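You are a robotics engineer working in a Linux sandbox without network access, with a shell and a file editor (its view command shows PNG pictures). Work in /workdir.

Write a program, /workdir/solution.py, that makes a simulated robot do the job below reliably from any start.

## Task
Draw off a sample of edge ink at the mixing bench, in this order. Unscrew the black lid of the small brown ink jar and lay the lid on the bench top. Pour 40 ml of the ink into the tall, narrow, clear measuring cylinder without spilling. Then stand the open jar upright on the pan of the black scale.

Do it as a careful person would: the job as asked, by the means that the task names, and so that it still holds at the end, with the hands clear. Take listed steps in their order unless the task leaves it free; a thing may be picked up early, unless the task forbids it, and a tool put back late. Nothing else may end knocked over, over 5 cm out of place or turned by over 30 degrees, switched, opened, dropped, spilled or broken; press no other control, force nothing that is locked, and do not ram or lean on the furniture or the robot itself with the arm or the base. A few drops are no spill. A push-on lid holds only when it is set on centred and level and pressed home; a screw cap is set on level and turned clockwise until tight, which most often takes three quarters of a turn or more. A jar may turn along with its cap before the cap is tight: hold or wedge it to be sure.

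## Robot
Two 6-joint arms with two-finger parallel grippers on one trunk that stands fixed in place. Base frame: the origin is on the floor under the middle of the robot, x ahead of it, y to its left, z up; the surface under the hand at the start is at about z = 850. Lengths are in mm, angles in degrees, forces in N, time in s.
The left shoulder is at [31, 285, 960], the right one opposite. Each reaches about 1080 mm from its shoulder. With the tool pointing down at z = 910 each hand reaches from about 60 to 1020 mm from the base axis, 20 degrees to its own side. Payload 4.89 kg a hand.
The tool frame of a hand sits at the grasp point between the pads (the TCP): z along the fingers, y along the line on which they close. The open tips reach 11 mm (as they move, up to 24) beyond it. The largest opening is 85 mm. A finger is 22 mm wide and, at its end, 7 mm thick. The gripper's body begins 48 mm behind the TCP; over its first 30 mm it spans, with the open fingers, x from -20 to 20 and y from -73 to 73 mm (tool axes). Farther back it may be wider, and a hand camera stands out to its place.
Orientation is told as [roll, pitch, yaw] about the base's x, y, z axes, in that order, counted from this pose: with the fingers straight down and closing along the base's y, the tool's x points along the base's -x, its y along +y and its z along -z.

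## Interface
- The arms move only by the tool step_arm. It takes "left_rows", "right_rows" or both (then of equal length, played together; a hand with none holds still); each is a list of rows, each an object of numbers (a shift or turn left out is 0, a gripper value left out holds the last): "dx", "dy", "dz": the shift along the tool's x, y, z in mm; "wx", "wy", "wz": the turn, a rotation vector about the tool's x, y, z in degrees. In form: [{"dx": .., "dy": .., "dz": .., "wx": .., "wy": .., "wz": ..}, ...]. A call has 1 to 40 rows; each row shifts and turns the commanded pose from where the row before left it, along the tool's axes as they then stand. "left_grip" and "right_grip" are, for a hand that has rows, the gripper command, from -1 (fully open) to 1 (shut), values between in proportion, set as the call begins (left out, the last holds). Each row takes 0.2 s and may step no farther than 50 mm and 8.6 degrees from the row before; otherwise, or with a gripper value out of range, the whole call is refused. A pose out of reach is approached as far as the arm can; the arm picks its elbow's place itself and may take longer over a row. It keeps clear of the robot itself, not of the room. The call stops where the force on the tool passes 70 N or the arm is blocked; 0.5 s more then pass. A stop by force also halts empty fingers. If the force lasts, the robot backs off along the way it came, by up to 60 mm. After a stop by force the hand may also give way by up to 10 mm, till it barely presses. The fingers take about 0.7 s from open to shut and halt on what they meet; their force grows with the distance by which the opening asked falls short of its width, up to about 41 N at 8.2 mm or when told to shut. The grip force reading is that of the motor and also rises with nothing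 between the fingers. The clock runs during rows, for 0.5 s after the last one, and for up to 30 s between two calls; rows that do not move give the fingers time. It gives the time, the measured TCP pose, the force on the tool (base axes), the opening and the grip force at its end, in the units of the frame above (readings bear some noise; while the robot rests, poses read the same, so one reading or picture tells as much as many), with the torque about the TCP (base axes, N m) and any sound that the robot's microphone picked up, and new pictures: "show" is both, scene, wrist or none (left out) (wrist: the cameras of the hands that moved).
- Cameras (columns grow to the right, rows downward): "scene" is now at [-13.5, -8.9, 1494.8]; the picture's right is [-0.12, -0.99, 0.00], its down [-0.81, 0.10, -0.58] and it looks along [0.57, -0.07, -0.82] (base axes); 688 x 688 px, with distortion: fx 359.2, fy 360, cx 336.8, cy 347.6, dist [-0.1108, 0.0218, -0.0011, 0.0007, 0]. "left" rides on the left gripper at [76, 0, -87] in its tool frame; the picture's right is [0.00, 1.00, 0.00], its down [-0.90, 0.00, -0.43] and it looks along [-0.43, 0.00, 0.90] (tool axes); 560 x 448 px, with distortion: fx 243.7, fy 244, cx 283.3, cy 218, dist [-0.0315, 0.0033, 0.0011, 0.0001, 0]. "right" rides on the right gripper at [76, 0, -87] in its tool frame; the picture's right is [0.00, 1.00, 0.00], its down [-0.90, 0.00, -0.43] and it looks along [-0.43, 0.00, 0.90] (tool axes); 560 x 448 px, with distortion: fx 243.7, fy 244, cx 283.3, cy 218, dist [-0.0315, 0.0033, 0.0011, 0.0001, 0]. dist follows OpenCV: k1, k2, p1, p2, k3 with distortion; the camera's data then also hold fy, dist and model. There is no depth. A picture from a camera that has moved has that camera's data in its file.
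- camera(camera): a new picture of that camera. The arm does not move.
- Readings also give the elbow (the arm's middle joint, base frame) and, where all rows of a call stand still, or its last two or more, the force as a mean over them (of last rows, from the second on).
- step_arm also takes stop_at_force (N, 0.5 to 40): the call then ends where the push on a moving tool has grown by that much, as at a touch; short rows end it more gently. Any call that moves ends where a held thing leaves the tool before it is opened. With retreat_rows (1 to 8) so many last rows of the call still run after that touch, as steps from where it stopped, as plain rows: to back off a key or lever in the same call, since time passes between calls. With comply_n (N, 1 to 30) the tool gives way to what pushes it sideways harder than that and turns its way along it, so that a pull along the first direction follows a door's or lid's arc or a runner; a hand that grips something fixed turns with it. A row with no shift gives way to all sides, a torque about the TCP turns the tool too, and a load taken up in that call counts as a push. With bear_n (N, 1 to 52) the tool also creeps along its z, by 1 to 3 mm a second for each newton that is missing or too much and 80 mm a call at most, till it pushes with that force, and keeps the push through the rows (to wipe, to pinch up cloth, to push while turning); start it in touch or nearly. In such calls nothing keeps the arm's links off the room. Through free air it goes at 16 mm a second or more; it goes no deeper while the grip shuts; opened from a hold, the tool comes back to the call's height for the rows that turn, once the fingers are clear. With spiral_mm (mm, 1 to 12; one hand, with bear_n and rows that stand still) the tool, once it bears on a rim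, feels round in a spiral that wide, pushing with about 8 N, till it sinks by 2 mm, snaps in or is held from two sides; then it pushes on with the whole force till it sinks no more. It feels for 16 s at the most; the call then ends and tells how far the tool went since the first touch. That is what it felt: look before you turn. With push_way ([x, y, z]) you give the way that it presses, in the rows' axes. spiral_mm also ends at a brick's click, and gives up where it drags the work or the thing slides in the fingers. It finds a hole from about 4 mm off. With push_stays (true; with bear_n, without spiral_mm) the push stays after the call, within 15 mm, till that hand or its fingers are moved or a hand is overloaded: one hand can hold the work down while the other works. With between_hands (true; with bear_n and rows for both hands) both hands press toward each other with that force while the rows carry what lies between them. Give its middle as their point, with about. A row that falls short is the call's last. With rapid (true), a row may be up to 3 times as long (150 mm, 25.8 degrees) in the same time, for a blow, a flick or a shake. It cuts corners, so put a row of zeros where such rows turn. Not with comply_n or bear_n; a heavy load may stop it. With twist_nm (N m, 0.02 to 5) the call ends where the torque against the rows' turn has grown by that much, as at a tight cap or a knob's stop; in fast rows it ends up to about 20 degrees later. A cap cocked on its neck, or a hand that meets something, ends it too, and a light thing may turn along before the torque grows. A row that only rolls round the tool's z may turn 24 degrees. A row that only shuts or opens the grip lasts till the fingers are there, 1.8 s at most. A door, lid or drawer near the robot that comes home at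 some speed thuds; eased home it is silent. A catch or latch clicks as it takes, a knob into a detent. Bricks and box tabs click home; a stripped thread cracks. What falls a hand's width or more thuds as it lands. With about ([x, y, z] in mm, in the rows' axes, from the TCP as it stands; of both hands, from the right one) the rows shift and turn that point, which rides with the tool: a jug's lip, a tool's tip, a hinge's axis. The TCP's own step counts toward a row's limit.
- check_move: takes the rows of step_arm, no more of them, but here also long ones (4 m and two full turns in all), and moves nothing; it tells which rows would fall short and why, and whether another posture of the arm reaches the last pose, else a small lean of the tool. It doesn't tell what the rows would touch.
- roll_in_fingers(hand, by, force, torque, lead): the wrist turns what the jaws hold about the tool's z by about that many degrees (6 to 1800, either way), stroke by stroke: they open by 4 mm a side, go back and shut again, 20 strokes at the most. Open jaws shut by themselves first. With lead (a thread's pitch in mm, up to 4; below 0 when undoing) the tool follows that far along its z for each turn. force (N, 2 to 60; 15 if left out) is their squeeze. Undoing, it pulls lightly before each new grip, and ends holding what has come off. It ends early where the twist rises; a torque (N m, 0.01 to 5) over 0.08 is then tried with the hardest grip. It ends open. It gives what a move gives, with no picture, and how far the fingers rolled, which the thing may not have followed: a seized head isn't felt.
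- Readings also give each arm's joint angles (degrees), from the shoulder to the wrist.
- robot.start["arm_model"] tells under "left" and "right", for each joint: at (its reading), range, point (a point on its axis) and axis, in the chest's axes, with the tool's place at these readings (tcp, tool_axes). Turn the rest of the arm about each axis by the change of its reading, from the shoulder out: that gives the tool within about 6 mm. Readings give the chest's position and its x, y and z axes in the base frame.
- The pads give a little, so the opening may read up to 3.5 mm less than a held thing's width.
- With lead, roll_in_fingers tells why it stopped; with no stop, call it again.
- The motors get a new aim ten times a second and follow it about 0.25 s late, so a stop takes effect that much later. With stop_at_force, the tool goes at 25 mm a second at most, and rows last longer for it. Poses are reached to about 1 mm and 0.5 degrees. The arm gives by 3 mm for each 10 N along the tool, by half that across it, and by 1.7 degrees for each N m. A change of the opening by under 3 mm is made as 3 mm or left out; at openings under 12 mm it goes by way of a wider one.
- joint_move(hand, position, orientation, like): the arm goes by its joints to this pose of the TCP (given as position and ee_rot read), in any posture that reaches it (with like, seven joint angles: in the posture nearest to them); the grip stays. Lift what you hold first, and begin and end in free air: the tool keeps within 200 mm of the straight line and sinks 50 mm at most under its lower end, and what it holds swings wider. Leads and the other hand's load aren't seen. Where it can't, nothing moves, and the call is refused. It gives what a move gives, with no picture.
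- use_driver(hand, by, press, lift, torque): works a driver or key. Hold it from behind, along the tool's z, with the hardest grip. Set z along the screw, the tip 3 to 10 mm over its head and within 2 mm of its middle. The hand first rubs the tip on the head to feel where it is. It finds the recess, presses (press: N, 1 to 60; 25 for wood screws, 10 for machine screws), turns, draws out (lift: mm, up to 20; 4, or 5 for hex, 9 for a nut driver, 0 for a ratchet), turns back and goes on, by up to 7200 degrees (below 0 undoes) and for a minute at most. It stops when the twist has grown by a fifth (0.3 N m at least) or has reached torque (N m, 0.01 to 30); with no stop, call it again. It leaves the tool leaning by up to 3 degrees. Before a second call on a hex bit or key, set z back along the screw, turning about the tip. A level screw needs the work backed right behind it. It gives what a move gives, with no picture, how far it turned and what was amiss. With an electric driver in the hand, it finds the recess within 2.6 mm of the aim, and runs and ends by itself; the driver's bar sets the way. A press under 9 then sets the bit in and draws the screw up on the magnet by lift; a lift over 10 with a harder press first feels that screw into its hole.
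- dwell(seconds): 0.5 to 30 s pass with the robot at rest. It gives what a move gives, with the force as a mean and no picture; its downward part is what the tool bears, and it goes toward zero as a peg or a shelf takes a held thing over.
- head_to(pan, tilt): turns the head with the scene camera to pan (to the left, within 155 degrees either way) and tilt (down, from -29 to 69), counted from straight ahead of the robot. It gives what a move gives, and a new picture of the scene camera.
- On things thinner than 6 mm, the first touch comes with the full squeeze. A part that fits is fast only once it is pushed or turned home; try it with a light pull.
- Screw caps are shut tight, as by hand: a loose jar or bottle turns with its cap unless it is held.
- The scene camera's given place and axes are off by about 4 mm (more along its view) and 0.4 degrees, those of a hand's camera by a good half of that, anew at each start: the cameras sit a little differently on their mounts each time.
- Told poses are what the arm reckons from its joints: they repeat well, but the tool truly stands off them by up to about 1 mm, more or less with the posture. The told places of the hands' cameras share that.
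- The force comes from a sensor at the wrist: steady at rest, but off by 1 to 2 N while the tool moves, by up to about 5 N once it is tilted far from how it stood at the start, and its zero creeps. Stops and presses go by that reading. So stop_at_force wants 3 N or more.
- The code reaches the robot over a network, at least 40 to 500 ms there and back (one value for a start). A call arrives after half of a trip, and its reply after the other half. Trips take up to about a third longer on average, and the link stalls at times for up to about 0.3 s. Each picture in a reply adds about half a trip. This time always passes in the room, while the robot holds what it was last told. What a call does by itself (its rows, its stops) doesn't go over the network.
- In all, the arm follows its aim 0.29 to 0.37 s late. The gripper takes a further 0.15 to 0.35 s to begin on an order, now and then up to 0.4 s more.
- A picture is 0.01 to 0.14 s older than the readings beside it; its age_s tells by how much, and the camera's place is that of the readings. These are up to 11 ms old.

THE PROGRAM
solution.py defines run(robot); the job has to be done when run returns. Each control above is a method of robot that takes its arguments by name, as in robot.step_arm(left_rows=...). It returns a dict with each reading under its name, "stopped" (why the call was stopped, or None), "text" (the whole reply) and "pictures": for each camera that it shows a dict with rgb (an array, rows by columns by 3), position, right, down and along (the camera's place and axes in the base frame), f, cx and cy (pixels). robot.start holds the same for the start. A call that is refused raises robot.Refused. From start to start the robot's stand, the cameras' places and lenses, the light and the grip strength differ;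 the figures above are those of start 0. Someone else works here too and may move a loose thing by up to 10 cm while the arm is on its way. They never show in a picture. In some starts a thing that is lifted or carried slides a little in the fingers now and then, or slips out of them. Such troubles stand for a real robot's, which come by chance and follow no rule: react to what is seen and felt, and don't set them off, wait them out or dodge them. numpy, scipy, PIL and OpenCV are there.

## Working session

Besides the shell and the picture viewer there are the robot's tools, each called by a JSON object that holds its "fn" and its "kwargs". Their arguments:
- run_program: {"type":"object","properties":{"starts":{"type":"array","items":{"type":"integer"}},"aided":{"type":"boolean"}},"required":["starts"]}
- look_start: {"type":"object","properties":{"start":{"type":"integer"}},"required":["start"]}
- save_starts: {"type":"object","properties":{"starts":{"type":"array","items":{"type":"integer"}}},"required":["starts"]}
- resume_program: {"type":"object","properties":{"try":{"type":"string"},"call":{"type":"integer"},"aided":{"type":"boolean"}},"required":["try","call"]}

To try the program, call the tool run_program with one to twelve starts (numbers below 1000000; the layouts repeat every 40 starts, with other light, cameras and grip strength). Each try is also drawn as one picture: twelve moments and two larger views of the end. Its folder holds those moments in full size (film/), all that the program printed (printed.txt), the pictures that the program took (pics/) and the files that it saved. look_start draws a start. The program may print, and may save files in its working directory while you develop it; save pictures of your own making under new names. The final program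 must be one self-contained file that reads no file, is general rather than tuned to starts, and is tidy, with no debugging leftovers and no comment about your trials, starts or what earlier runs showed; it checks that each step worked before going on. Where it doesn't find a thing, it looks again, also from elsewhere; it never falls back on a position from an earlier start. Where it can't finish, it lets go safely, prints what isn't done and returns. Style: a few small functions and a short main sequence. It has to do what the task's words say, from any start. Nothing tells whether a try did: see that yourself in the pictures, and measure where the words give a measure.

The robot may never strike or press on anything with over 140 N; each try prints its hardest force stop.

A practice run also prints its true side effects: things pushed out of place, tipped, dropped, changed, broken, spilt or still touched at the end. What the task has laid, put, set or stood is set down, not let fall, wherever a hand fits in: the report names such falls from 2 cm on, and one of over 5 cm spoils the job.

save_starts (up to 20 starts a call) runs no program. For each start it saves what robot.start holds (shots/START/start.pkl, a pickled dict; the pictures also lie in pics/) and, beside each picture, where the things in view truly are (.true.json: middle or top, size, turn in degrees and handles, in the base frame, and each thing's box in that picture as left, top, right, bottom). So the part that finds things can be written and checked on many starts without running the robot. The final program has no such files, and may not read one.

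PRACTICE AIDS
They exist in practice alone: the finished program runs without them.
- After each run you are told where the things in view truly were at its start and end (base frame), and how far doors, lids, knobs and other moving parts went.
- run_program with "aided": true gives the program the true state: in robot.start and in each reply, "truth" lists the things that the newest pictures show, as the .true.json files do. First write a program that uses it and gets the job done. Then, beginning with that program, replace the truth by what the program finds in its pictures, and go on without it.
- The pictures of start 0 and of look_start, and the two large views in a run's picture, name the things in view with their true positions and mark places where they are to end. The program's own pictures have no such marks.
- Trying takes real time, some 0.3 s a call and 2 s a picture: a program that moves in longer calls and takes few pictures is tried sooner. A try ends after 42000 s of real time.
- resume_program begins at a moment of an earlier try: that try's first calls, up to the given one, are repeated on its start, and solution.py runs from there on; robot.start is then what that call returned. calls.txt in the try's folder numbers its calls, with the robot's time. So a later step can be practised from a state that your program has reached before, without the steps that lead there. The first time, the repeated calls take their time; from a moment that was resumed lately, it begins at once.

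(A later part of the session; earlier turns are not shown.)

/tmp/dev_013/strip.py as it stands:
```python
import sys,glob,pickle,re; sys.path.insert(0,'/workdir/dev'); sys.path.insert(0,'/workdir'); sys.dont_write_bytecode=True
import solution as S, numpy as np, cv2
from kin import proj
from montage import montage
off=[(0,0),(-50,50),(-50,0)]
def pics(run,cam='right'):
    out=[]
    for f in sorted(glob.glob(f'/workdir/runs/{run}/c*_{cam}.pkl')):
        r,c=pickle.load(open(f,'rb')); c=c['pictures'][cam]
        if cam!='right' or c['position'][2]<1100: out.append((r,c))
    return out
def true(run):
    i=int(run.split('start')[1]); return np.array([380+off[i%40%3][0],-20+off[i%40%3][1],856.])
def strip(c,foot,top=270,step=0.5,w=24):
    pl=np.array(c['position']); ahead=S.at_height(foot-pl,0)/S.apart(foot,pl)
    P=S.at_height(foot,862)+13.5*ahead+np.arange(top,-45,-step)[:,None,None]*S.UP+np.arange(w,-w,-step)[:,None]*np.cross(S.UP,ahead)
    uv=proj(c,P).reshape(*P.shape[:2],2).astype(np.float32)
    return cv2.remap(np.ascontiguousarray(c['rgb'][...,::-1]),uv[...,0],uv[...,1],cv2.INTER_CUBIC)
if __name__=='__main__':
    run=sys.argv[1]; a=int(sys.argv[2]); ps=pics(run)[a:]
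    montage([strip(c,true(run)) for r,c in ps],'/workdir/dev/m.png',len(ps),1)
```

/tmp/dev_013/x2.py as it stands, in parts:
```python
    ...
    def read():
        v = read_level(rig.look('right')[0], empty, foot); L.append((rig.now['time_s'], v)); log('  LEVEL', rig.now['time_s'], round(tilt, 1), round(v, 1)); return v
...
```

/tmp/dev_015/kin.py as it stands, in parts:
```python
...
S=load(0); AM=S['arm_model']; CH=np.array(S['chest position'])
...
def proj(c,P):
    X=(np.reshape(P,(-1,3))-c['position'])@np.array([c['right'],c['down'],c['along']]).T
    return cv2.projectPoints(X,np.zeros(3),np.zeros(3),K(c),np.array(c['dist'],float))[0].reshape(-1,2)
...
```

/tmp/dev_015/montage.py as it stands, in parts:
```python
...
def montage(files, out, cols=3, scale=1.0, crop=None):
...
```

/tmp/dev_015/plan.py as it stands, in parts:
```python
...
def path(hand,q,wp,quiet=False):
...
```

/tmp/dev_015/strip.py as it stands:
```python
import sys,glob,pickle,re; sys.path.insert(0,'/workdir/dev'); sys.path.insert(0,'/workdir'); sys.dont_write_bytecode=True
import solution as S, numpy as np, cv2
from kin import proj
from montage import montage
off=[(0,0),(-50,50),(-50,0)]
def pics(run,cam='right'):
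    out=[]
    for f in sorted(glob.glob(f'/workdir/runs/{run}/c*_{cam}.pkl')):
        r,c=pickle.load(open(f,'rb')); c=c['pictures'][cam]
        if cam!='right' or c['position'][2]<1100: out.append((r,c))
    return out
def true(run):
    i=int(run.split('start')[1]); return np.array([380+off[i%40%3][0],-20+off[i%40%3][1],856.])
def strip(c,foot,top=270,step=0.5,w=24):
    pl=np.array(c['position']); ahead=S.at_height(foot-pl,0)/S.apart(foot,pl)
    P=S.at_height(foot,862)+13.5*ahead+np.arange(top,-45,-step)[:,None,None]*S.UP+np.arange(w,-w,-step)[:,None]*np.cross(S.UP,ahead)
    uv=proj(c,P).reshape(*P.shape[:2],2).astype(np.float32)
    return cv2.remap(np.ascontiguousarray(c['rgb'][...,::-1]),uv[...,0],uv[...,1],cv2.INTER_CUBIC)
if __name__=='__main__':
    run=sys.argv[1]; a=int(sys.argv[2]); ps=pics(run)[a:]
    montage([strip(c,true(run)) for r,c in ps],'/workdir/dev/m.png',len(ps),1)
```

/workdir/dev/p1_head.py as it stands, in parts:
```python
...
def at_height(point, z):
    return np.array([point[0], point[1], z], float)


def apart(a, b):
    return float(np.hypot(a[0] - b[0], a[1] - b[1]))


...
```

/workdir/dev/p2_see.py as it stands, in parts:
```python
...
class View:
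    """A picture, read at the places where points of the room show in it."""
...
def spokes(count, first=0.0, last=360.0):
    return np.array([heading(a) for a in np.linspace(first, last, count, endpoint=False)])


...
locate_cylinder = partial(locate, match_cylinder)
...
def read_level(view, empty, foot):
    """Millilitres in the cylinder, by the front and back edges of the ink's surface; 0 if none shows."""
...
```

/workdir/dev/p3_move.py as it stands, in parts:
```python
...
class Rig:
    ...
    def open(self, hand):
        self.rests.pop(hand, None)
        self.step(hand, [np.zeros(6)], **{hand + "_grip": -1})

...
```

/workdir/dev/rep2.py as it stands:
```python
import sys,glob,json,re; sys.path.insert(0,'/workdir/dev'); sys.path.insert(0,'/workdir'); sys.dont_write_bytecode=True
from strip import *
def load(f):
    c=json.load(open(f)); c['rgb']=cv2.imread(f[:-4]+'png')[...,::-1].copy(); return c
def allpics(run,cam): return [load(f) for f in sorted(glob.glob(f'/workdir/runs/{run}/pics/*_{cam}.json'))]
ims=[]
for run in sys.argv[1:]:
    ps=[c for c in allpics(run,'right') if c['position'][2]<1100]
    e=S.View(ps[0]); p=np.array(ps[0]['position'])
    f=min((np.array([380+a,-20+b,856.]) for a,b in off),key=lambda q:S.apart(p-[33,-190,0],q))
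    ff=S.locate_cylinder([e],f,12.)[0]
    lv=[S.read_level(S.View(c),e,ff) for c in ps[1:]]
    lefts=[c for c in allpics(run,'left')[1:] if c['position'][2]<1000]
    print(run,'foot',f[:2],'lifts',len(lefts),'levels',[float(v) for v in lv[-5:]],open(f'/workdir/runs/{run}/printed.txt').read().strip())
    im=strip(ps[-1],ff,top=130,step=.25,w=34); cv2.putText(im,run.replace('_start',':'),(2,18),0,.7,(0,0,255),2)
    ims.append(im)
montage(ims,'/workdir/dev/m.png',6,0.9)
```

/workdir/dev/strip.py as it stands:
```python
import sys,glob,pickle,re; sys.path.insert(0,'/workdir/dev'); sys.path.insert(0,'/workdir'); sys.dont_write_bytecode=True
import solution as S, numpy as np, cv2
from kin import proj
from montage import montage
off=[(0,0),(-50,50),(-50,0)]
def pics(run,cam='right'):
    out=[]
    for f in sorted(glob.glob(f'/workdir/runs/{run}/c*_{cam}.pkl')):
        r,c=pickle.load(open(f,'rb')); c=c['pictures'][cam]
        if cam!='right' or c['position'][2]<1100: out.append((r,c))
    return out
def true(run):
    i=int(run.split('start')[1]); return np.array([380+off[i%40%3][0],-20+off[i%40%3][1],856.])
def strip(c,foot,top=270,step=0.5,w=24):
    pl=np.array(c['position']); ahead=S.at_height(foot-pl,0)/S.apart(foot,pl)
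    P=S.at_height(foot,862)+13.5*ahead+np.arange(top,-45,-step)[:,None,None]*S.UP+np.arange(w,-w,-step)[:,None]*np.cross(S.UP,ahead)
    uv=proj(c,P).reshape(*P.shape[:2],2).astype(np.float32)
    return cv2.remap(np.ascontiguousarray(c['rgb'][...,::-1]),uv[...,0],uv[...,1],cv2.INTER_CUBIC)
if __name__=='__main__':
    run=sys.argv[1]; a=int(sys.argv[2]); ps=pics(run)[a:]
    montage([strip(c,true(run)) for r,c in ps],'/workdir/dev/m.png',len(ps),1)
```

{"fn": "run_program", "kwargs": {"starts": [40,41,42,43,44,46,47,49,50,51,52,53]}}

```text
start 40: the program ran to its end; ended at 211 s after 108 calls; force stops 0; side effects: none; picture: runs/017_start40/film.png
truly, at the start (base frame, mm): edge ink jar middle [320.0, 180.0, 887.0], turned -90.0 degrees; measuring cylinder middle [380.0, -20.0, 975.0], turned 90.0 degrees; mixing scale pan top [790.0, -168.0, 868.0], turned 180.0 degrees; edge ink jar lid middle [320.0, 180.0, 921.0], turned -90.0 degrees; cement can middle [550.0, -150.0, 915.0], turned -90.0 degrees
truly, at the end (base frame, mm): edge ink jar middle [780.0, -163.0, 905.0], turned -77.0 degrees; measuring cylinder middle [380.0, -20.0, 975.0], turned 90.0 degrees; mixing scale tare button middle [735.0, -64.0, 869.0], slid to -0.0 (shut 0.0, open 2.0); mixing scale middle [790.0, -150.0, 859.0], turned 180.0 degrees; cement can middle [550.0, -150.0, 915.0], turned -90.0 degrees; latex beaker middle [500.0, 80.0, 915.0], turned -90.0 degrees; mixing cup middle [450.0, -400.0, 895.0], turned -90.0 degrees; edge ink jar lid middle [478.0, -258.0, 857.0], turned 170.0 degrees; stirring stick middle [320.0, -550.0, 854.0], turned 98.0 degrees
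truly, parts that move: mixing scale tare button slides from 0 (shut) to 2 (open) mm: -0 at the start, -0 to -0 on the way, -0 at the end
Poured: 40.2 ml.

start 41: the program ran to its end; ended at 184 s after 118 calls; force stops 0; side effects: none; picture: runs/017_start41/film.png
truly, at the start (base frame, mm): edge ink jar middle [270.0, 230.0, 887.0], turned -90.0 degrees; measuring cylinder middle [330.0, 30.0, 975.0], turned 90.0 degrees; mixing scale pan top [740.0, -118.0, 868.0], turned 180.0 degrees; edge ink jar lid middle [270.0, 230.0, 921.0], turned -90.0 degrees; cement can middle [500.0, -100.0, 915.0], turned -90.0 degrees; latex beaker middle [450.0, 130.0, 915.0], turned -90.0 degrees
truly, at the end (base frame, mm): edge ink jar middle [737.0, -121.0, 905.0], turned -72.0 degrees; measuring cylinder middle [330.0, 30.0, 975.0], turned 90.0 degrees; mixing scale pan top [740.0, -118.0, 868.0], turned -180.0 degrees; mixing scale tare button middle [685.0, -14.0, 869.0], slid to -0.0 (shut 0.0, open 2.0); mixing scale middle [740.0, -100.0, 859.0], turned -180.0 degrees; cement can middle [500.0, -100.0, 915.0], turned -90.0 degrees; latex beaker middle [450.0, 130.0, 915.0], turned -90.0 degrees; mixing cup middle [400.0, -350.0, 895.0], turned -90.0 degrees; edge ink jar lid middle [430.0, -216.0, 857.0], turned 170.0 degrees; stirring stick middle [270.0, -500.0, 854.0], turned 98.0 degrees
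truly, parts that move: mixing scale tare button slides from 0 (shut) to 2 (open) mm: -0 at the start, -0 to -0 on the way, -0 at the end
Poured: 39.5 ml.

start 42: the program ran to its end; ended at 204 s after 107 calls; force stops 0; side effects: none; picture: runs/017_start42/film.png
truly, at the start (base frame, mm): edge ink jar middle [270.0, 180.0, 887.0], turned -90.0 degrees; measuring cylinder middle [330.0, -20.0, 975.0], turned 90.0 degrees; mixing scale pan top [740.0, -168.0, 868.0], turned -180.0 degrees; edge ink jar lid middle [270.0, 180.0, 921.0], turned -90.0 degrees; latex beaker middle [450.0, 80.0, 915.0], turned -90.0 degrees
truly, at the end (base frame, mm): edge ink jar middle [741.0, -163.0, 905.0], turned -74.0 degrees; measuring cylinder middle [330.0, -20.0, 975.0], turned 90.0 degrees; mixing scale pan top [740.0, -168.0, 868.0], turned -180.0 degrees; mixing scale tare button middle [685.0, -64.0, 869.0], slid to -0.0 (shut 0.0, open 2.0); mixing scale middle [740.0, -150.0, 859.0], turned -180.0 degrees; cement can middle [500.0, -150.0, 915.0], turned -90.0 degrees; latex beaker middle [450.0, 80.0, 915.0], turned -90.0 degrees; mixing cup middle [400.0, -400.0, 895.0], turned -90.0 degrees; edge ink jar lid middle [426.0, -255.0, 857.0], turned 171.0 degrees; stirring stick middle [270.0, -550.0, 854.0], turned 98.0 degrees
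truly, parts that move: mixing scale tare button slides from 0 (shut) to 2 (open) mm: -0 at the start, -0 to -0 on the way, -0 at the end
Poured: 41.5 ml.

start 43: the program ran to its end; ended at 232 s after 129 calls; force stops 0; side effects: none; picture: runs/017_start43/film.png
truly, at the start (base frame, mm): edge ink jar middle [320.0, 180.0, 887.0], turned -90.0 degrees; measuring cylinder middle [380.0, -20.0, 975.0], turned 90.0 degrees; mixing scale pan top [790.0, -168.0, 868.0], turned -180.0 degrees; edge ink jar lid middle [320.0, 180.0, 921.0], turned -90.0 degrees
truly, at the end (base frame, mm): edge ink jar middle [794.0, -175.0, 905.0], turned -82.0 degrees; measuring cylinder middle [380.0, -20.0, 975.0], turned 90.0 degrees; mixing scale pan top [790.0, -168.0, 868.0], turned -180.0 degrees; mixing scale tare button middle [735.0, -64.0, 869.0], slid to -0.0 (shut 0.0, open 2.0); mixing scale middle [790.0, -150.0, 859.0], turned -180.0 degrees; cement can middle [550.0, -150.0, 915.0], turned -90.0 degrees; latex beaker middle [500.0, 80.0, 915.0], turned -90.0 degrees; mixing cup middle [450.0, -400.0, 895.0], turned -90.0 degrees; edge ink jar lid middle [473.0, -270.0, 857.0], turned 169.0 degrees; stirring stick middle [320.0, -550.0, 854.0], turned 98.0 degrees
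truly, parts that move: mixing scale tare button slides from 0 (shut) to 2 (open) mm: -0 at the start, -0 to -0 on the way, -0 at the end
Poured: 39.0 ml.

start 44: the program ran to its end; ended at 219 s after 114 calls; force stops 0; side effects: none; picture: runs/017_start44/film.png
truly, at the start (base frame, mm): edge ink jar middle [270.0, 230.0, 887.0], turned -90.0 degrees; measuring cylinder middle [330.0, 30.0, 975.0], turned 90.0 degrees; mixing scale pan top [740.0, -118.0, 868.0], turned 180.0 degrees; edge ink jar lid middle [270.0, 230.0, 921.0], turned -90.0 degrees
truly, at the end (base frame, mm): edge ink jar middle [741.0, -116.0, 905.0], turned -70.0 degrees; measuring cylinder middle [330.0, 30.0, 975.0], turned 90.0 degrees; mixing scale pan top [740.0, -118.0, 868.0], turned 180.0 degrees; mixing scale tare button middle [685.0, -14.0, 869.0], slid to -0.0 (shut 0.0, open 2.0); mixing scale middle [740.0, -100.0, 859.0], turned 180.0 degrees; cement can middle [500.0, -100.0, 915.0], turned -90.0 degrees; latex beaker middle [450.0, 130.0, 915.0], turned -90.0 degrees; mixing cup middle [400.0, -350.0, 895.0], turned -90.0 degrees; edge ink jar lid middle [488.0, -237.0, 857.0], turned 171.0 degrees; stirring stick middle [270.0, -500.0, 854.0], turned 98.0 degrees
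truly, parts that move: mixing scale tare button slides from 0 (shut) to 2 (open) mm: -0 at the start, -0 to -0 on the way, -0 at the end
Poured: 42.5 ml.

start 46: the program ran to its end; ended at 193 s after 119 calls; force stops 0; side effects: none; picture: runs/017_start46/film.png
truly, at the start (base frame, mm): edge ink jar middle [320.0, 180.0, 887.0], turned -90.0 degrees; measuring cylinder middle [380.0, -20.0, 975.0], turned 90.0 degrees; mixing scale pan top [790.0, -168.0, 868.0], turned 180.0 degrees; edge ink jar lid middle [320.0, 180.0, 921.0], turned -90.0 degrees
truly, at the end (base frame, mm): edge ink jar middle [783.0, -171.0, 905.0], turned -78.0 degrees; measuring cylinder middle [380.0, -20.0, 975.0], turned 90.0 degrees; mixing scale pan top [790.0, -168.0, 868.0], turned 180.0 degrees; mixing scale tare button middle [735.0, -64.0, 869.0], slid to -0.0 (shut 0.0, open 2.0); mixing scale middle [790.0, -150.0, 859.0], turned 180.0 degrees; cement can middle [550.0, -150.0, 915.0], turned -90.0 degrees; latex beaker middle [500.0, 80.0, 915.0], turned -90.0 degrees; mixing cup middle [450.0, -400.0, 895.0], turned -90.0 degrees; edge ink jar lid middle [475.0, -266.0, 857.0], turned 170.0 degrees; stirring stick middle [320.0, -550.0, 854.0], turned 98.0 degrees
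truly, parts that move: mixing scale tare button slides from 0 (shut) to 2 (open) mm: -0 at the start, -0 to -0 on the way, -0 at the end
Poured: 40.0 ml.

start 47: the program ran to its end; ended at 194 s after 130 calls; force stops 0; side effects: none; picture: runs/017_start47/film.png
truly, at the start (base frame, mm): edge ink jar middle [270.0, 230.0, 887.0], turned -90.0 degrees; measuring cylinder middle [330.0, 30.0, 975.0], turned 90.0 degrees; mixing scale pan top [740.0, -118.0, 868.0], turned -180.0 degrees; edge ink jar lid middle [270.0, 230.0, 921.0], turned -90.0 degrees; cement can middle [500.0, -100.0, 915.0], turned -90.0 degrees
truly, at the end (base frame, mm): edge ink jar middle [727.0, -122.0, 905.0], turned -77.0 degrees; measuring cylinder middle [330.0, 30.0, 975.0], turned 90.0 degrees; mixing scale pan top [740.0, -118.0, 868.0], turned -180.0 degrees; mixing scale tare button middle [685.0, -14.0, 869.0], slid to -0.0 (shut 0.0, open 2.0); mixing scale middle [740.0, -100.0, 859.0], turned -180.0 degrees; cement can middle [500.0, -100.0, 915.0], turned -90.0 degrees; latex beaker middle [450.0, 130.0, 915.0], turned -90.0 degrees; mixing cup middle [400.0, -350.0, 895.0], turned -90.0 degrees; edge ink jar lid middle [419.0, -216.0, 857.0], turned 170.0 degrees; stirring stick middle [270.0, -500.0, 854.0], turned 98.0 degrees
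truly, parts that move: mixing scale tare button slides from 0 (shut) to 2 (open) mm: -0 at the start, -0 to -0 on the way, -0 at the end
Poured: 39.7 ml.

start 49: the program ran to its end; ended at 183 s after 122 calls; force stops 0; side effects: none; picture: runs/017_start49/film.png
truly, at the start (base frame, mm): edge ink jar middle [320.0, 180.0, 887.0], turned -90.0 degrees; measuring cylinder middle [380.0, -20.0, 975.0], turned 90.0 degrees; mixing scale pan top [790.0, -168.0, 868.0], turned 180.0 degrees; edge ink jar lid middle [320.0, 180.0, 921.0], turned -90.0 degrees; cement can middle [550.0, -150.0, 915.0], turned -90.0 degrees; latex beaker middle [500.0, 80.0, 915.0], turned -90.0 degrees
truly, at the end (base frame, mm): edge ink jar middle [780.0, -160.0, 905.0], turned -73.0 degrees; measuring cylinder middle [380.0, -20.0, 975.0], turned 90.0 degrees; mixing scale tare button middle [735.0, -64.0, 869.0], slid to -0.0 (shut 0.0, open 2.0); mixing scale middle [790.0, -150.0, 859.0], turned 180.0 degrees; cement can middle [550.0, -150.0, 915.0], turned -90.0 degrees; latex beaker middle [500.0, 80.0, 915.0], turned -90.0 degrees; mixing cup middle [450.0, -400.0, 895.0], turned -90.0 degrees; edge ink jar lid middle [466.0, -260.0, 857.0], turned 170.0 degrees; stirring stick middle [320.0, -550.0, 854.0], turned 98.0 degrees
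truly, parts that move: mixing scale tare button slides from 0 (shut) to 2 (open) mm: -0 at the start, -0 to -0 on the way, -0 at the end
Poured: 40.5 ml.

start 50: the program ran to its end; ended at 186 s after 128 calls; force stops 0; side effects: none; picture: runs/017_start50/film.png
truly, at the start (base frame, mm): edge ink jar middle [270.0, 230.0, 887.0], turned -90.0 degrees; measuring cylinder middle [330.0, 30.0, 975.0], turned 90.0 degrees; mixing scale pan top [740.0, -118.0, 868.0], turned 180.0 degrees; edge ink jar lid middle [270.0, 230.0, 921.0], turned -90.0 degrees
truly, at the end (base frame, mm): edge ink jar middle [747.0, -117.0, 905.0], turned -75.0 degrees; measuring cylinder middle [330.0, 30.0, 975.0], turned 90.0 degrees; mixing scale pan top [740.0, -118.0, 868.0], turned -180.0 degrees; mixing scale tare button middle [685.0, -14.0, 869.0], slid to -0.0 (shut 0.0, open 2.0); mixing scale middle [740.0, -100.0, 859.0], turned -180.0 degrees; cement can middle [500.0, -100.0, 915.0], turned -90.0 degrees; latex beaker middle [450.0, 130.0, 915.0], turned -90.0 degrees; mixing cup middle [400.0, -350.0, 895.0], turned -90.0 degrees; edge ink jar lid middle [430.0, -210.0, 857.0], turned 169.0 degrees; stirring stick middle [270.0, -500.0, 854.0], turned 98.0 degrees
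truly, parts that move: mixing scale tare button slides from 0 (shut) to 2 (open) mm: -0 at the start, -0 to -0 on the way, -0 at the end
Poured: 39.7 ml.

start 51: the program ran to its end; ended at 225 s after 129 calls; force stops 0; side effects: none; picture: runs/017_start51/film.png
truly, at the start (base frame, mm): edge ink jar middle [270.0, 180.0, 887.0], turned -90.0 degrees; measuring cylinder middle [330.0, -20.0, 975.0], turned 90.0 degrees; mixing scale pan top [740.0, -168.0, 868.0], turned 180.0 degrees; cement can middle [500.0, -150.0, 915.0], turned -90.0 degrees; latex beaker middle [450.0, 80.0, 915.0], turned -90.0 degrees; edge ink jar lid middle [270.0, 180.0, 921.0], turned -90.0 degrees
truly, at the end (base frame, mm): edge ink jar middle [731.0, -162.0, 905.0], turned -79.0 degrees; measuring cylinder middle [330.0, -20.0, 975.0], turned 90.0 degrees; mixing scale pan top [740.0, -168.0, 868.0], turned 180.0 degrees; mixing scale tare button middle [685.0, -64.0, 869.0], slid to -0.0 (shut 0.0, open 2.0); mixing scale middle [740.0, -150.0, 859.0], turned 180.0 degrees; cement can middle [500.0, -150.0, 915.0], turned -90.0 degrees; latex beaker middle [450.0, 80.0, 915.0], turned -90.0 degrees; mixing cup middle [400.0, -400.0, 895.0], turned -90.0 degrees; edge ink jar lid middle [425.0, -254.0, 857.0], turned 170.0 degrees; stirring stick middle [270.0, -550.0, 854.0], turned 98.0 degrees
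truly, parts that move: mixing scale tare button slides from 0 (shut) to 2 (open) mm: -0 at the start, -0 to -0 on the way, -0 at the end
Poured: 41.2 ml.

start 52: the program ran to its end; ended at 183 s after 116 calls; force stops 0; side effects: none; picture: runs/017_start52/film.png
truly, at the start (base frame, mm): edge ink jar middle [320.0, 180.0, 887.0], turned -90.0 degrees; measuring cylinder middle [380.0, -20.0, 975.0], turned 90.0 degrees; mixing scale pan top [790.0, -168.0, 868.0], turned 180.0 degrees; edge ink jar lid middle [320.0, 180.0, 921.0], turned -90.0 degrees; latex beaker middle [500.0, 80.0, 915.0], turned -90.0 degrees
truly, at the end (base frame, mm): edge ink jar middle [797.0, -169.0, 905.0], turned -73.0 degrees; measuring cylinder middle [380.0, -20.0, 975.0], turned 90.0 degrees; mixing scale pan top [790.0, -168.0, 868.0], turned 180.0 degrees; mixing scale tare button middle [735.0, -64.0, 869.0], slid to -0.0 (shut 0.0, open 2.0); mixing scale middle [790.0, -150.0, 859.0], turned 180.0 degrees; cement can middle [550.0, -150.0, 915.0], turned -90.0 degrees; latex beaker middle [500.0, 80.0, 915.0], turned -90.0 degrees; mixing cup middle [450.0, -400.0, 895.0], turned -90.0 degrees; edge ink jar lid middle [481.0, -262.0, 857.0], turned 172.0 degrees; stirring stick middle [320.0, -550.0, 854.0], turned 98.0 degrees
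truly, parts that move: mixing scale tare button slides from 0 (shut) to 2 (open) mm: -0 at the start, -0 to -0 on the way, -0 at the end
Poured: 39.5 ml.

start 53: the program ran to its end; ended at 175 s after 112 calls; force stops 0; side effects: none; picture: runs/017_start53/film.png
truly, at the start (base frame, mm): edge ink jar middle [270.0, 230.0, 887.0], turned -90.0 degrees; measuring cylinder middle [330.0, 30.0, 975.0], turned 90.0 degrees; mixing scale pan top [740.0, -118.0, 868.0], turned -180.0 degrees; edge ink jar lid middle [270.0, 230.0, 921.0], turned -90.0 degrees; cement can middle [500.0, -100.0, 915.0], turned -90.0 degrees; latex beaker middle [450.0, 130.0, 915.0], turned -90.0 degrees
truly, at the end (base frame, mm): edge ink jar middle [723.0, -112.0, 905.0], turned -76.0 degrees; measuring cylinder middle [330.0, 30.0, 975.0], turned 90.0 degrees; mixing scale tare button middle [685.0, -14.0, 869.0], slid to -0.0 (shut 0.0, open 2.0); mixing scale middle [740.0, -100.0, 859.0], turned -180.0 degrees; cement can middle [500.0, -100.0, 915.0], turned -90.0 degrees; latex beaker middle [450.0, 130.0, 915.0], turned -90.0 degrees; mixing cup middle [400.0, -350.0, 895.0], turned -90.0 degrees; edge ink jar lid middle [492.0, -240.0, 857.0], turned 170.0 degrees; stirring stick middle [270.0, -500.0, 854.0], turned 98.0 degrees
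truly, parts that move: mixing scale tare button slides from 0 (shut) to 2 (open) mm: -0 at the start, -0 to -0 on the way, -0 at the end
Poured: 40.0 ml.
```

```bash
cd /workdir; cmp solution.py dev/solution_017.py && echo same; python dev/rep2.py $(cd runs; ls -d 017_*)
```

```text
same
017_start40 foot [380. -20.] lifts 1 levels [37.25, 39.75, 41.75, 44.0, 43.75] Poured: 40.2 ml.
017_start41 foot [330.  30.] lifts 1 levels [38.5, 40.0, 41.75, 43.25, 43.25] Poured: 39.5 ml.
017_start42 foot [330. -20.] lifts 1 levels [38.75, 40.75, 43.0, 45.0, 45.25] Poured: 41.5 ml.
017_start43 foot [380. -20.] lifts 2 levels [37.75, 39.75, 41.5, 42.75, 42.75] Poured: 39.0 ml.
017_start44 foot [330.  30.] lifts 1 levels [39.25, 41.0, 44.5, 46.25, 43.25] Poured: 42.5 ml.
017_start46 foot [380. -20.] lifts 1 levels [38.75, 40.75, 42.5, 43.75, 43.75] Poured: 40.0 ml.
017_start47 foot [330.  30.] lifts 1 levels [40.5, 41.5, 42.5, 43.5, 43.5] Poured: 39.7 ml.
017_start49 foot [380. -20.] lifts 1 levels [39.75, 41.0, 42.75, 44.0, 44.25] Poured: 40.5 ml.
017_start50 foot [330.  30.] lifts 1 levels [39.75, 41.25, 42.5, 43.25, 43.5] Poured: 39.7 ml.
017_start51 foot [330. -20.] lifts 2 levels [39.0, 40.0, 43.5, 45.0, 44.75] Poured: 41.2 ml.
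017_start52 foot [380. -20.] lifts 1 levels [36.5, 38.75, 43.25, 41.5, 41.75] Poured: 39.5 ml.
017_start53 foot [330.  30.] lifts 1 levels [39.25, 40.75, 42.25, 43.75, 43.75] Poured: 40.0 ml.
```

View /workdir/dev/m.png

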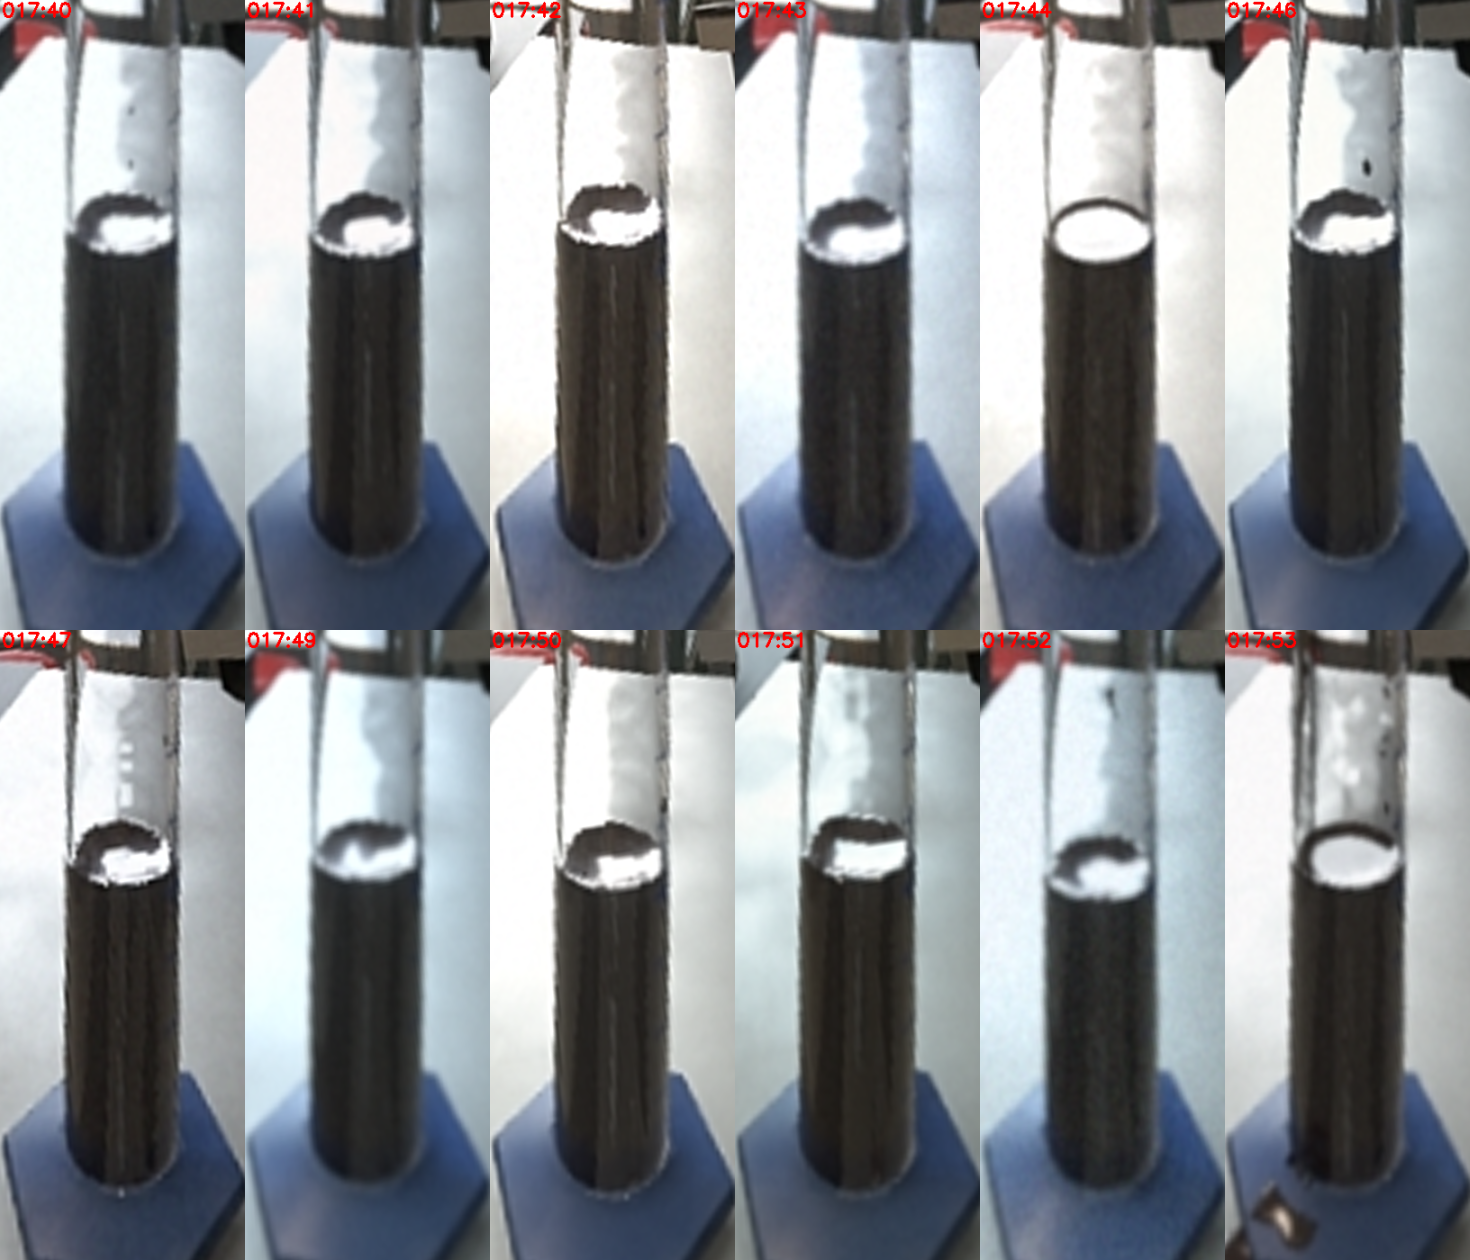

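```bash
cd /workdir; cat > dev/t16.py <<'E'
import sys,glob,json,re; sys.path.insert(0,'/workdir/dev'); sys.path.insert(0,'/workdir'); sys.dont_write_bytecode=True
from strip import *
def load(f):
    c=json.load(open(f)); c['rgb']=cv2.imread(f[:-4]+'png')[...,::-1].copy(); c['name']=f.split('/')[-1][:3]; return c
def allpics(run,cam): return [load(f) for f in sorted(glob.glob(f'/workdir/runs/{run}/pics/*_{cam}.json'))]
def side(run):
    ps=[c for c in allpics(run,'right') if c['position'][2]<1100]
    p=np.array(ps[0]['position'])
    f=min((np.array([380+a,-20+b,856.]) for a,b in off),key=lambda q:S.apart(p-[33,-190,0],q))
    return ps,f
if __name__=='__main__':
    ps,f=side(sys.argv[1]); a,b=int(sys.argv[2]),int(sys.argv[3]); e=S.View(ps[0]); ff=S.locate_cylinder([e],f,12.)[0]
    ims=[]
    for c in ps[a:b]:
        im=strip(c,f,top=310,step=.4,w=36); cv2.putText(im,f"{c['name']} {S.read_level(S.View(c),e,ff)}",(2,18),0,.6,(0,0,255),2); ims.append(im)
    print(len(ps)); montage(ims,'/workdir/dev/m.png',len(ims),1)
E
python dev/t16.py 017_start53 2 12; ls runs/017_start53/pics/*.png | xargs -n1 basename | tr '\n' ' '
```

```text
18
000_left.png 000_right.png 000_scene.png 004_right.png 007_right.png 009_right.png 014_right.png 061_right.png 062_left.png 065_left.png 067_right.png 072_right.png 073_left.png 076_left.png 078_right.png 079_left.png 081_right.png 083_right.png 084_left.png 087_right.png 089_right.png 090_left.png 092_right.png 094_right.png 096_right.png 098_right.png 100_right.png 103_right.png 105_right.png 107_right.png 109_right.png 111_right.png 113_right.png 115_right.png 123_scene.png 127_left.png 136_left.png 
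```

View /workdir/dev/m.png

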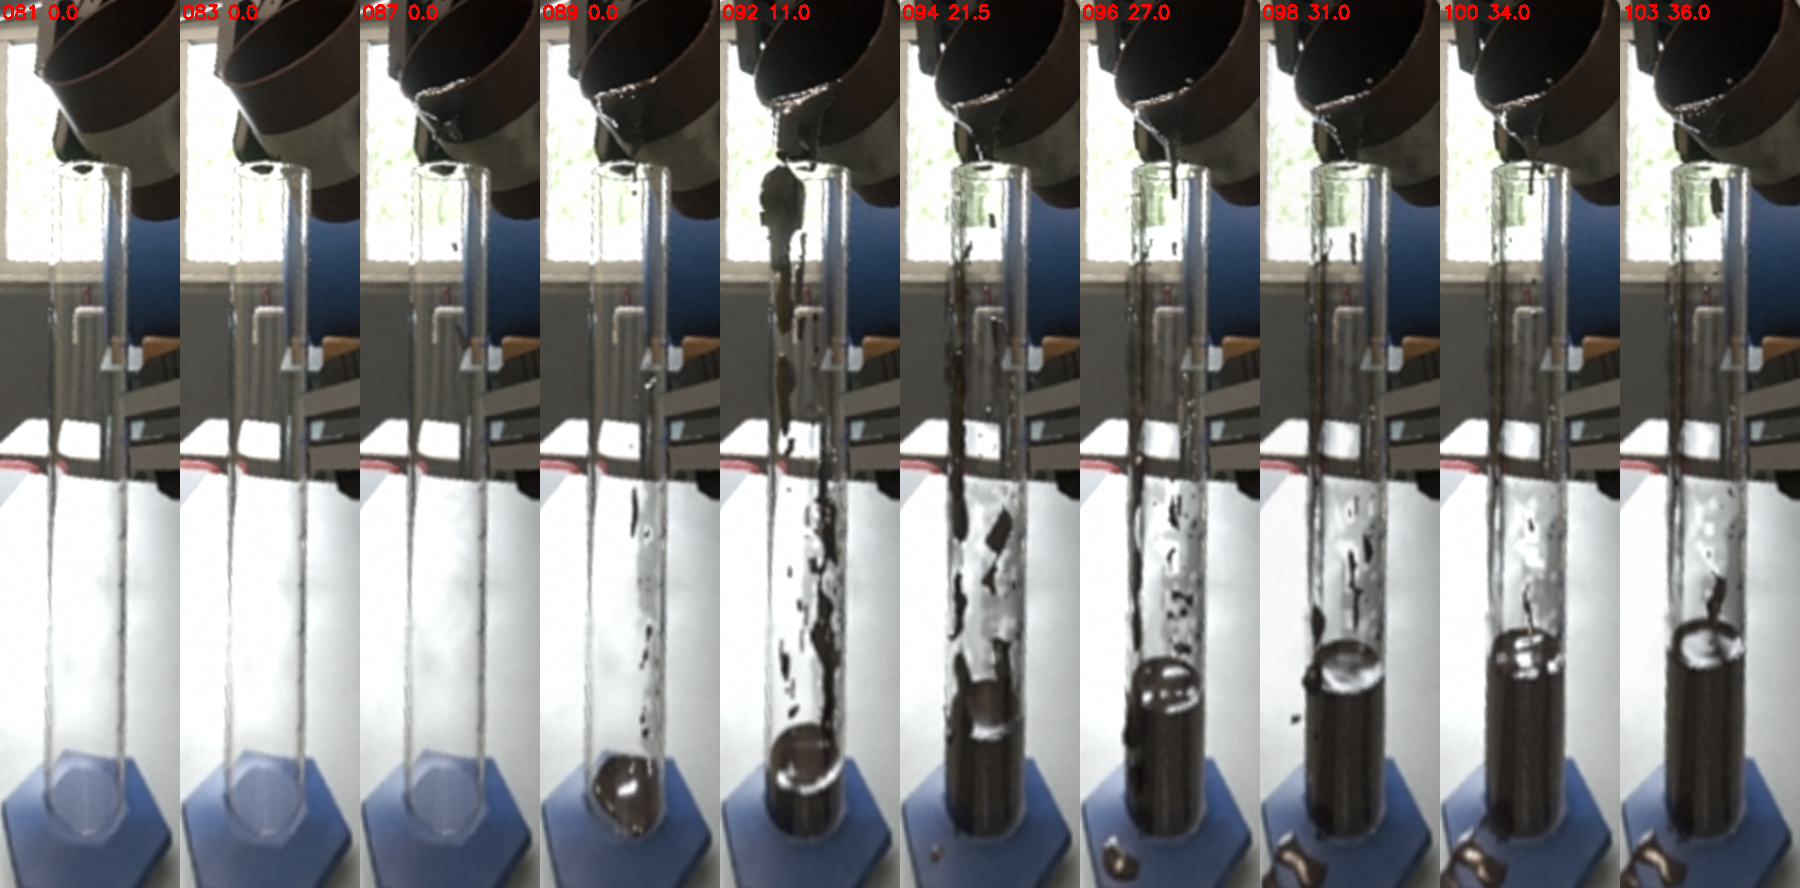

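```bash
cd /workdir; cat > dev/t17.py <<'E'
from t16 import *
import os
rows=[]
for run in sorted(os.path.basename(p) for p in glob.glob('/workdir/runs/01[67]_*')):
    ps,f=side(run); e=S.View(ps[0]); ff=S.locate_cylinder([e],f,12.)[0]
    lv=np.array([S.read_level(S.View(c),e,ff) for c in ps])
    P=S.at_height(ff,862)+np.vstack([r*S.spokes(12) for r in (3,6,9)])
    dark=[float(np.mean(e.read('light',P)-S.View(c).read('light',P))) for c in ps]
    k=int(np.argmax(lv>0))
    rows.append((np.diff(lv).max(),run,k,int(np.argmax(np.diff(lv)))+1))
    print(run[4:],k,'dark',np.round(dark[1:k+1],2).tolist(),'lv',lv[k:k+6].tolist())
pickle.dump(rows,open('/tmp/rows.pkl','wb'))
E
cd dev; python t17.py; cat x2.py | head -40; grep -h -E "TILT|LEVEL" ../runs/013_start9/log.txt | awk '{printf "%s ", $2}'; echo;  grep -h -E "TILT|LEVEL" ../runs/013_start6/log.txt | awk '{printf "%s ", $2}'; echo; head -c 1500 ../runs/013_start6/printed.txt
```

```text
start25 5 dark [-0.06, 0.0, -0.04, 0.1, 0.55] lv [4.0, 7.25, 12.0, 17.0, 22.25, 26.75]
start26 7 dark [0.01, -0.01, -0.05, 0.03, 0.07, 0.33, 0.99] lv [14.5, 17.5, 21.0, 26.75, 30.0, 33.0]
start27 5 dark [-0.1, -0.07, -0.17, 0.2, 0.62] lv [9.5, 13.0, 16.75, 21.5, 24.75, 28.0]
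start28 4 dark [-0.06, -0.04, 0.01, 0.3] lv [4.0, 11.25, 14.25, 17.0, 20.25, 26.0]
start29 5 dark [0.05, 0.0, -0.0, 0.23, 0.49] lv [8.5, 13.0, 15.75, 19.5, 24.25, 27.5]
start30 4 dark [-0.03, 0.04, -0.03, 0.51] lv [5.0, 8.5, 12.75, 16.75, 20.25, 25.5]
start31 6 dark [-0.12, -0.17, -0.05, -0.04, 0.12, 0.37] lv [5.0, 14.75, 20.25, 23.25, 25.75, 27.75]
start32 4 dark [-0.1, -0.05, -0.02, -0.09] lv [4.5, 13.5, 16.75, 20.0, 24.5, 31.0]
start33 5 dark [-0.06, -0.15, -0.11, -0.03, 0.54] lv [3.75, 14.25, 23.75, 28.5, 31.75, 33.75]
start34 5 dark [-0.06, -0.0, -0.07, 0.28, 0.35] lv [6.25, 8.0, 11.5, 15.5, 19.75, 23.5]
start35 5 dark [-0.0, -0.0, 0.05, 0.12, 0.02] lv [5.5, 7.0, 9.75, 12.75, 17.0, 21.75]
start36 5 dark [-0.07, -0.11, -0.05, -0.11, 0.38] lv [5.0, 6.5, 8.25, 11.75, 15.25, 20.0]
start40 5 dark [-0.04, -0.02, 0.06, 0.56, 1.04] lv [12.75, 16.25, 19.75, 25.25, 29.5, 33.25]
start41 5 dark [-0.03, -0.01, 0.06, 0.83, 0.69] lv [8.5, 12.75, 16.25, 19.0, 22.75, 25.5]
start42 5 dark [-0.01, -0.01, -0.09, 0.21, 0.85] lv [11.25, 16.75, 20.5, 25.25, 29.0, 32.0]
start43 7 dark [0.01, 0.03, 0.05, -0.02, -0.05, 0.5, 0.96] lv [11.25, 16.5, 20.0, 23.25, 25.75, 28.75]
start44 5 dark [-0.0, -0.03, 0.04, 0.41, 0.35] lv [7.5, 10.0, 14.75, 19.75, 24.0, 28.0]
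start46 5 dark [-0.07, -0.03, -0.11, -0.08, 0.42] lv [4.25, 5.5, 8.5, 11.5, 14.75, 18.0]
start47 7 dark [0.06, 0.02, -0.03, 0.06, 0.04, 0.49, 0.75] lv [9.0, 12.75, 16.0, 18.75, 21.0, 24.25]
start49 5 dark [0.06, 0.1, 0.05, 0.11, 0.8] lv [6.5, 10.5, 14.25, 17.75, 20.25, 23.0]
start50 7 dark [0.01, -0.02, -0.06, -0.05, -0.13, 0.35, 0.7] lv [9.25, 13.0, 16.5, 19.5, 23.0, 25.75]
start51 5 dark [-0.07, -0.03, 0.0, 0.08, 0.77] lv [10.75, 16.0, 19.0, 22.0, 26.25, 30.75]
start52 5 dark [0.07, 0.03, 0.02, 0.01, 0.49] lv [6.25, 10.0, 12.5, 16.5, 19.5, 22.25]
start53 6 dark [-0.02, -0.06, -0.08, 0.01, 0.49, 0.9] lv [11.0, 21.5, 27.0, 31.0, 34.0, 36.0]
    return held
126.1 127.8 129.5 131.3 132.9 134.6 136.0 137.5 138.8 140.2 141.4 142.8 144.2 145.6 146.8 148.2 150.0 151.4 152.9 154.2 160.6 
135.6 138.0 139.9 142.2 144.1 146.5 148.1 150.1 151.8 153.4 155.2 157.1 158.8 160.5 162.2 169.1 
level 42.0 cut at 43.1 rate 3.0 tilt 66.13970275210978
```

```bash
cd /workdir/dev; cat > t18.py <<'E'
from t16 import *
def top(c,foot,step=.2):
    pl=np.array(c['position']); ahead=S.at_height(foot-pl,0)/S.apart(foot,pl); side_=np.cross(S.UP,ahead)
    P=S.at_height(foot,1100)+np.arange(42,-32,-step)[:,None,None]*S.UP+np.arange(24,-24,-step)[:,None]*side_
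    uv=proj(c,P).reshape(*P.shape[:2],2).astype(np.float32)
    im=cv2.remap(np.ascontiguousarray(c['rgb'][...,::-1]),uv[...,0],uv[...,1],cv2.INTER_CUBIC)
    return (255*(im/255.)**0.55).astype(np.uint8)
if __name__=='__main__':
    ims=[]
    for a in sys.argv[1:]:
        run,ks=a.split(':'); run=run[:3]+'_start'+run[4:]
        ps,f=side(run); e=S.View(ps[0]); ff=S.locate_cylinder([e],f,12.)[0]
        for k in map(int,ks.split(',')):
            im=top(ps[k],ff); cv2.putText(im,f"{run[9:]}/{k} {S.read_level(S.View(ps[k]),e,ff)}",(2,18),0,.6,(0,0,255),2); ims.append(im)
    montage(ims,'/workdir/dev/m.png',8,.9)
E
python t18.py 017_53:4,5,6,7 016_33:4,5,6,7 016_31:5,6,7,8 016_32:3,4,5,6 016_28:3,4,5,6 016_26:6,7,8,9
```

```text
(no output)
```

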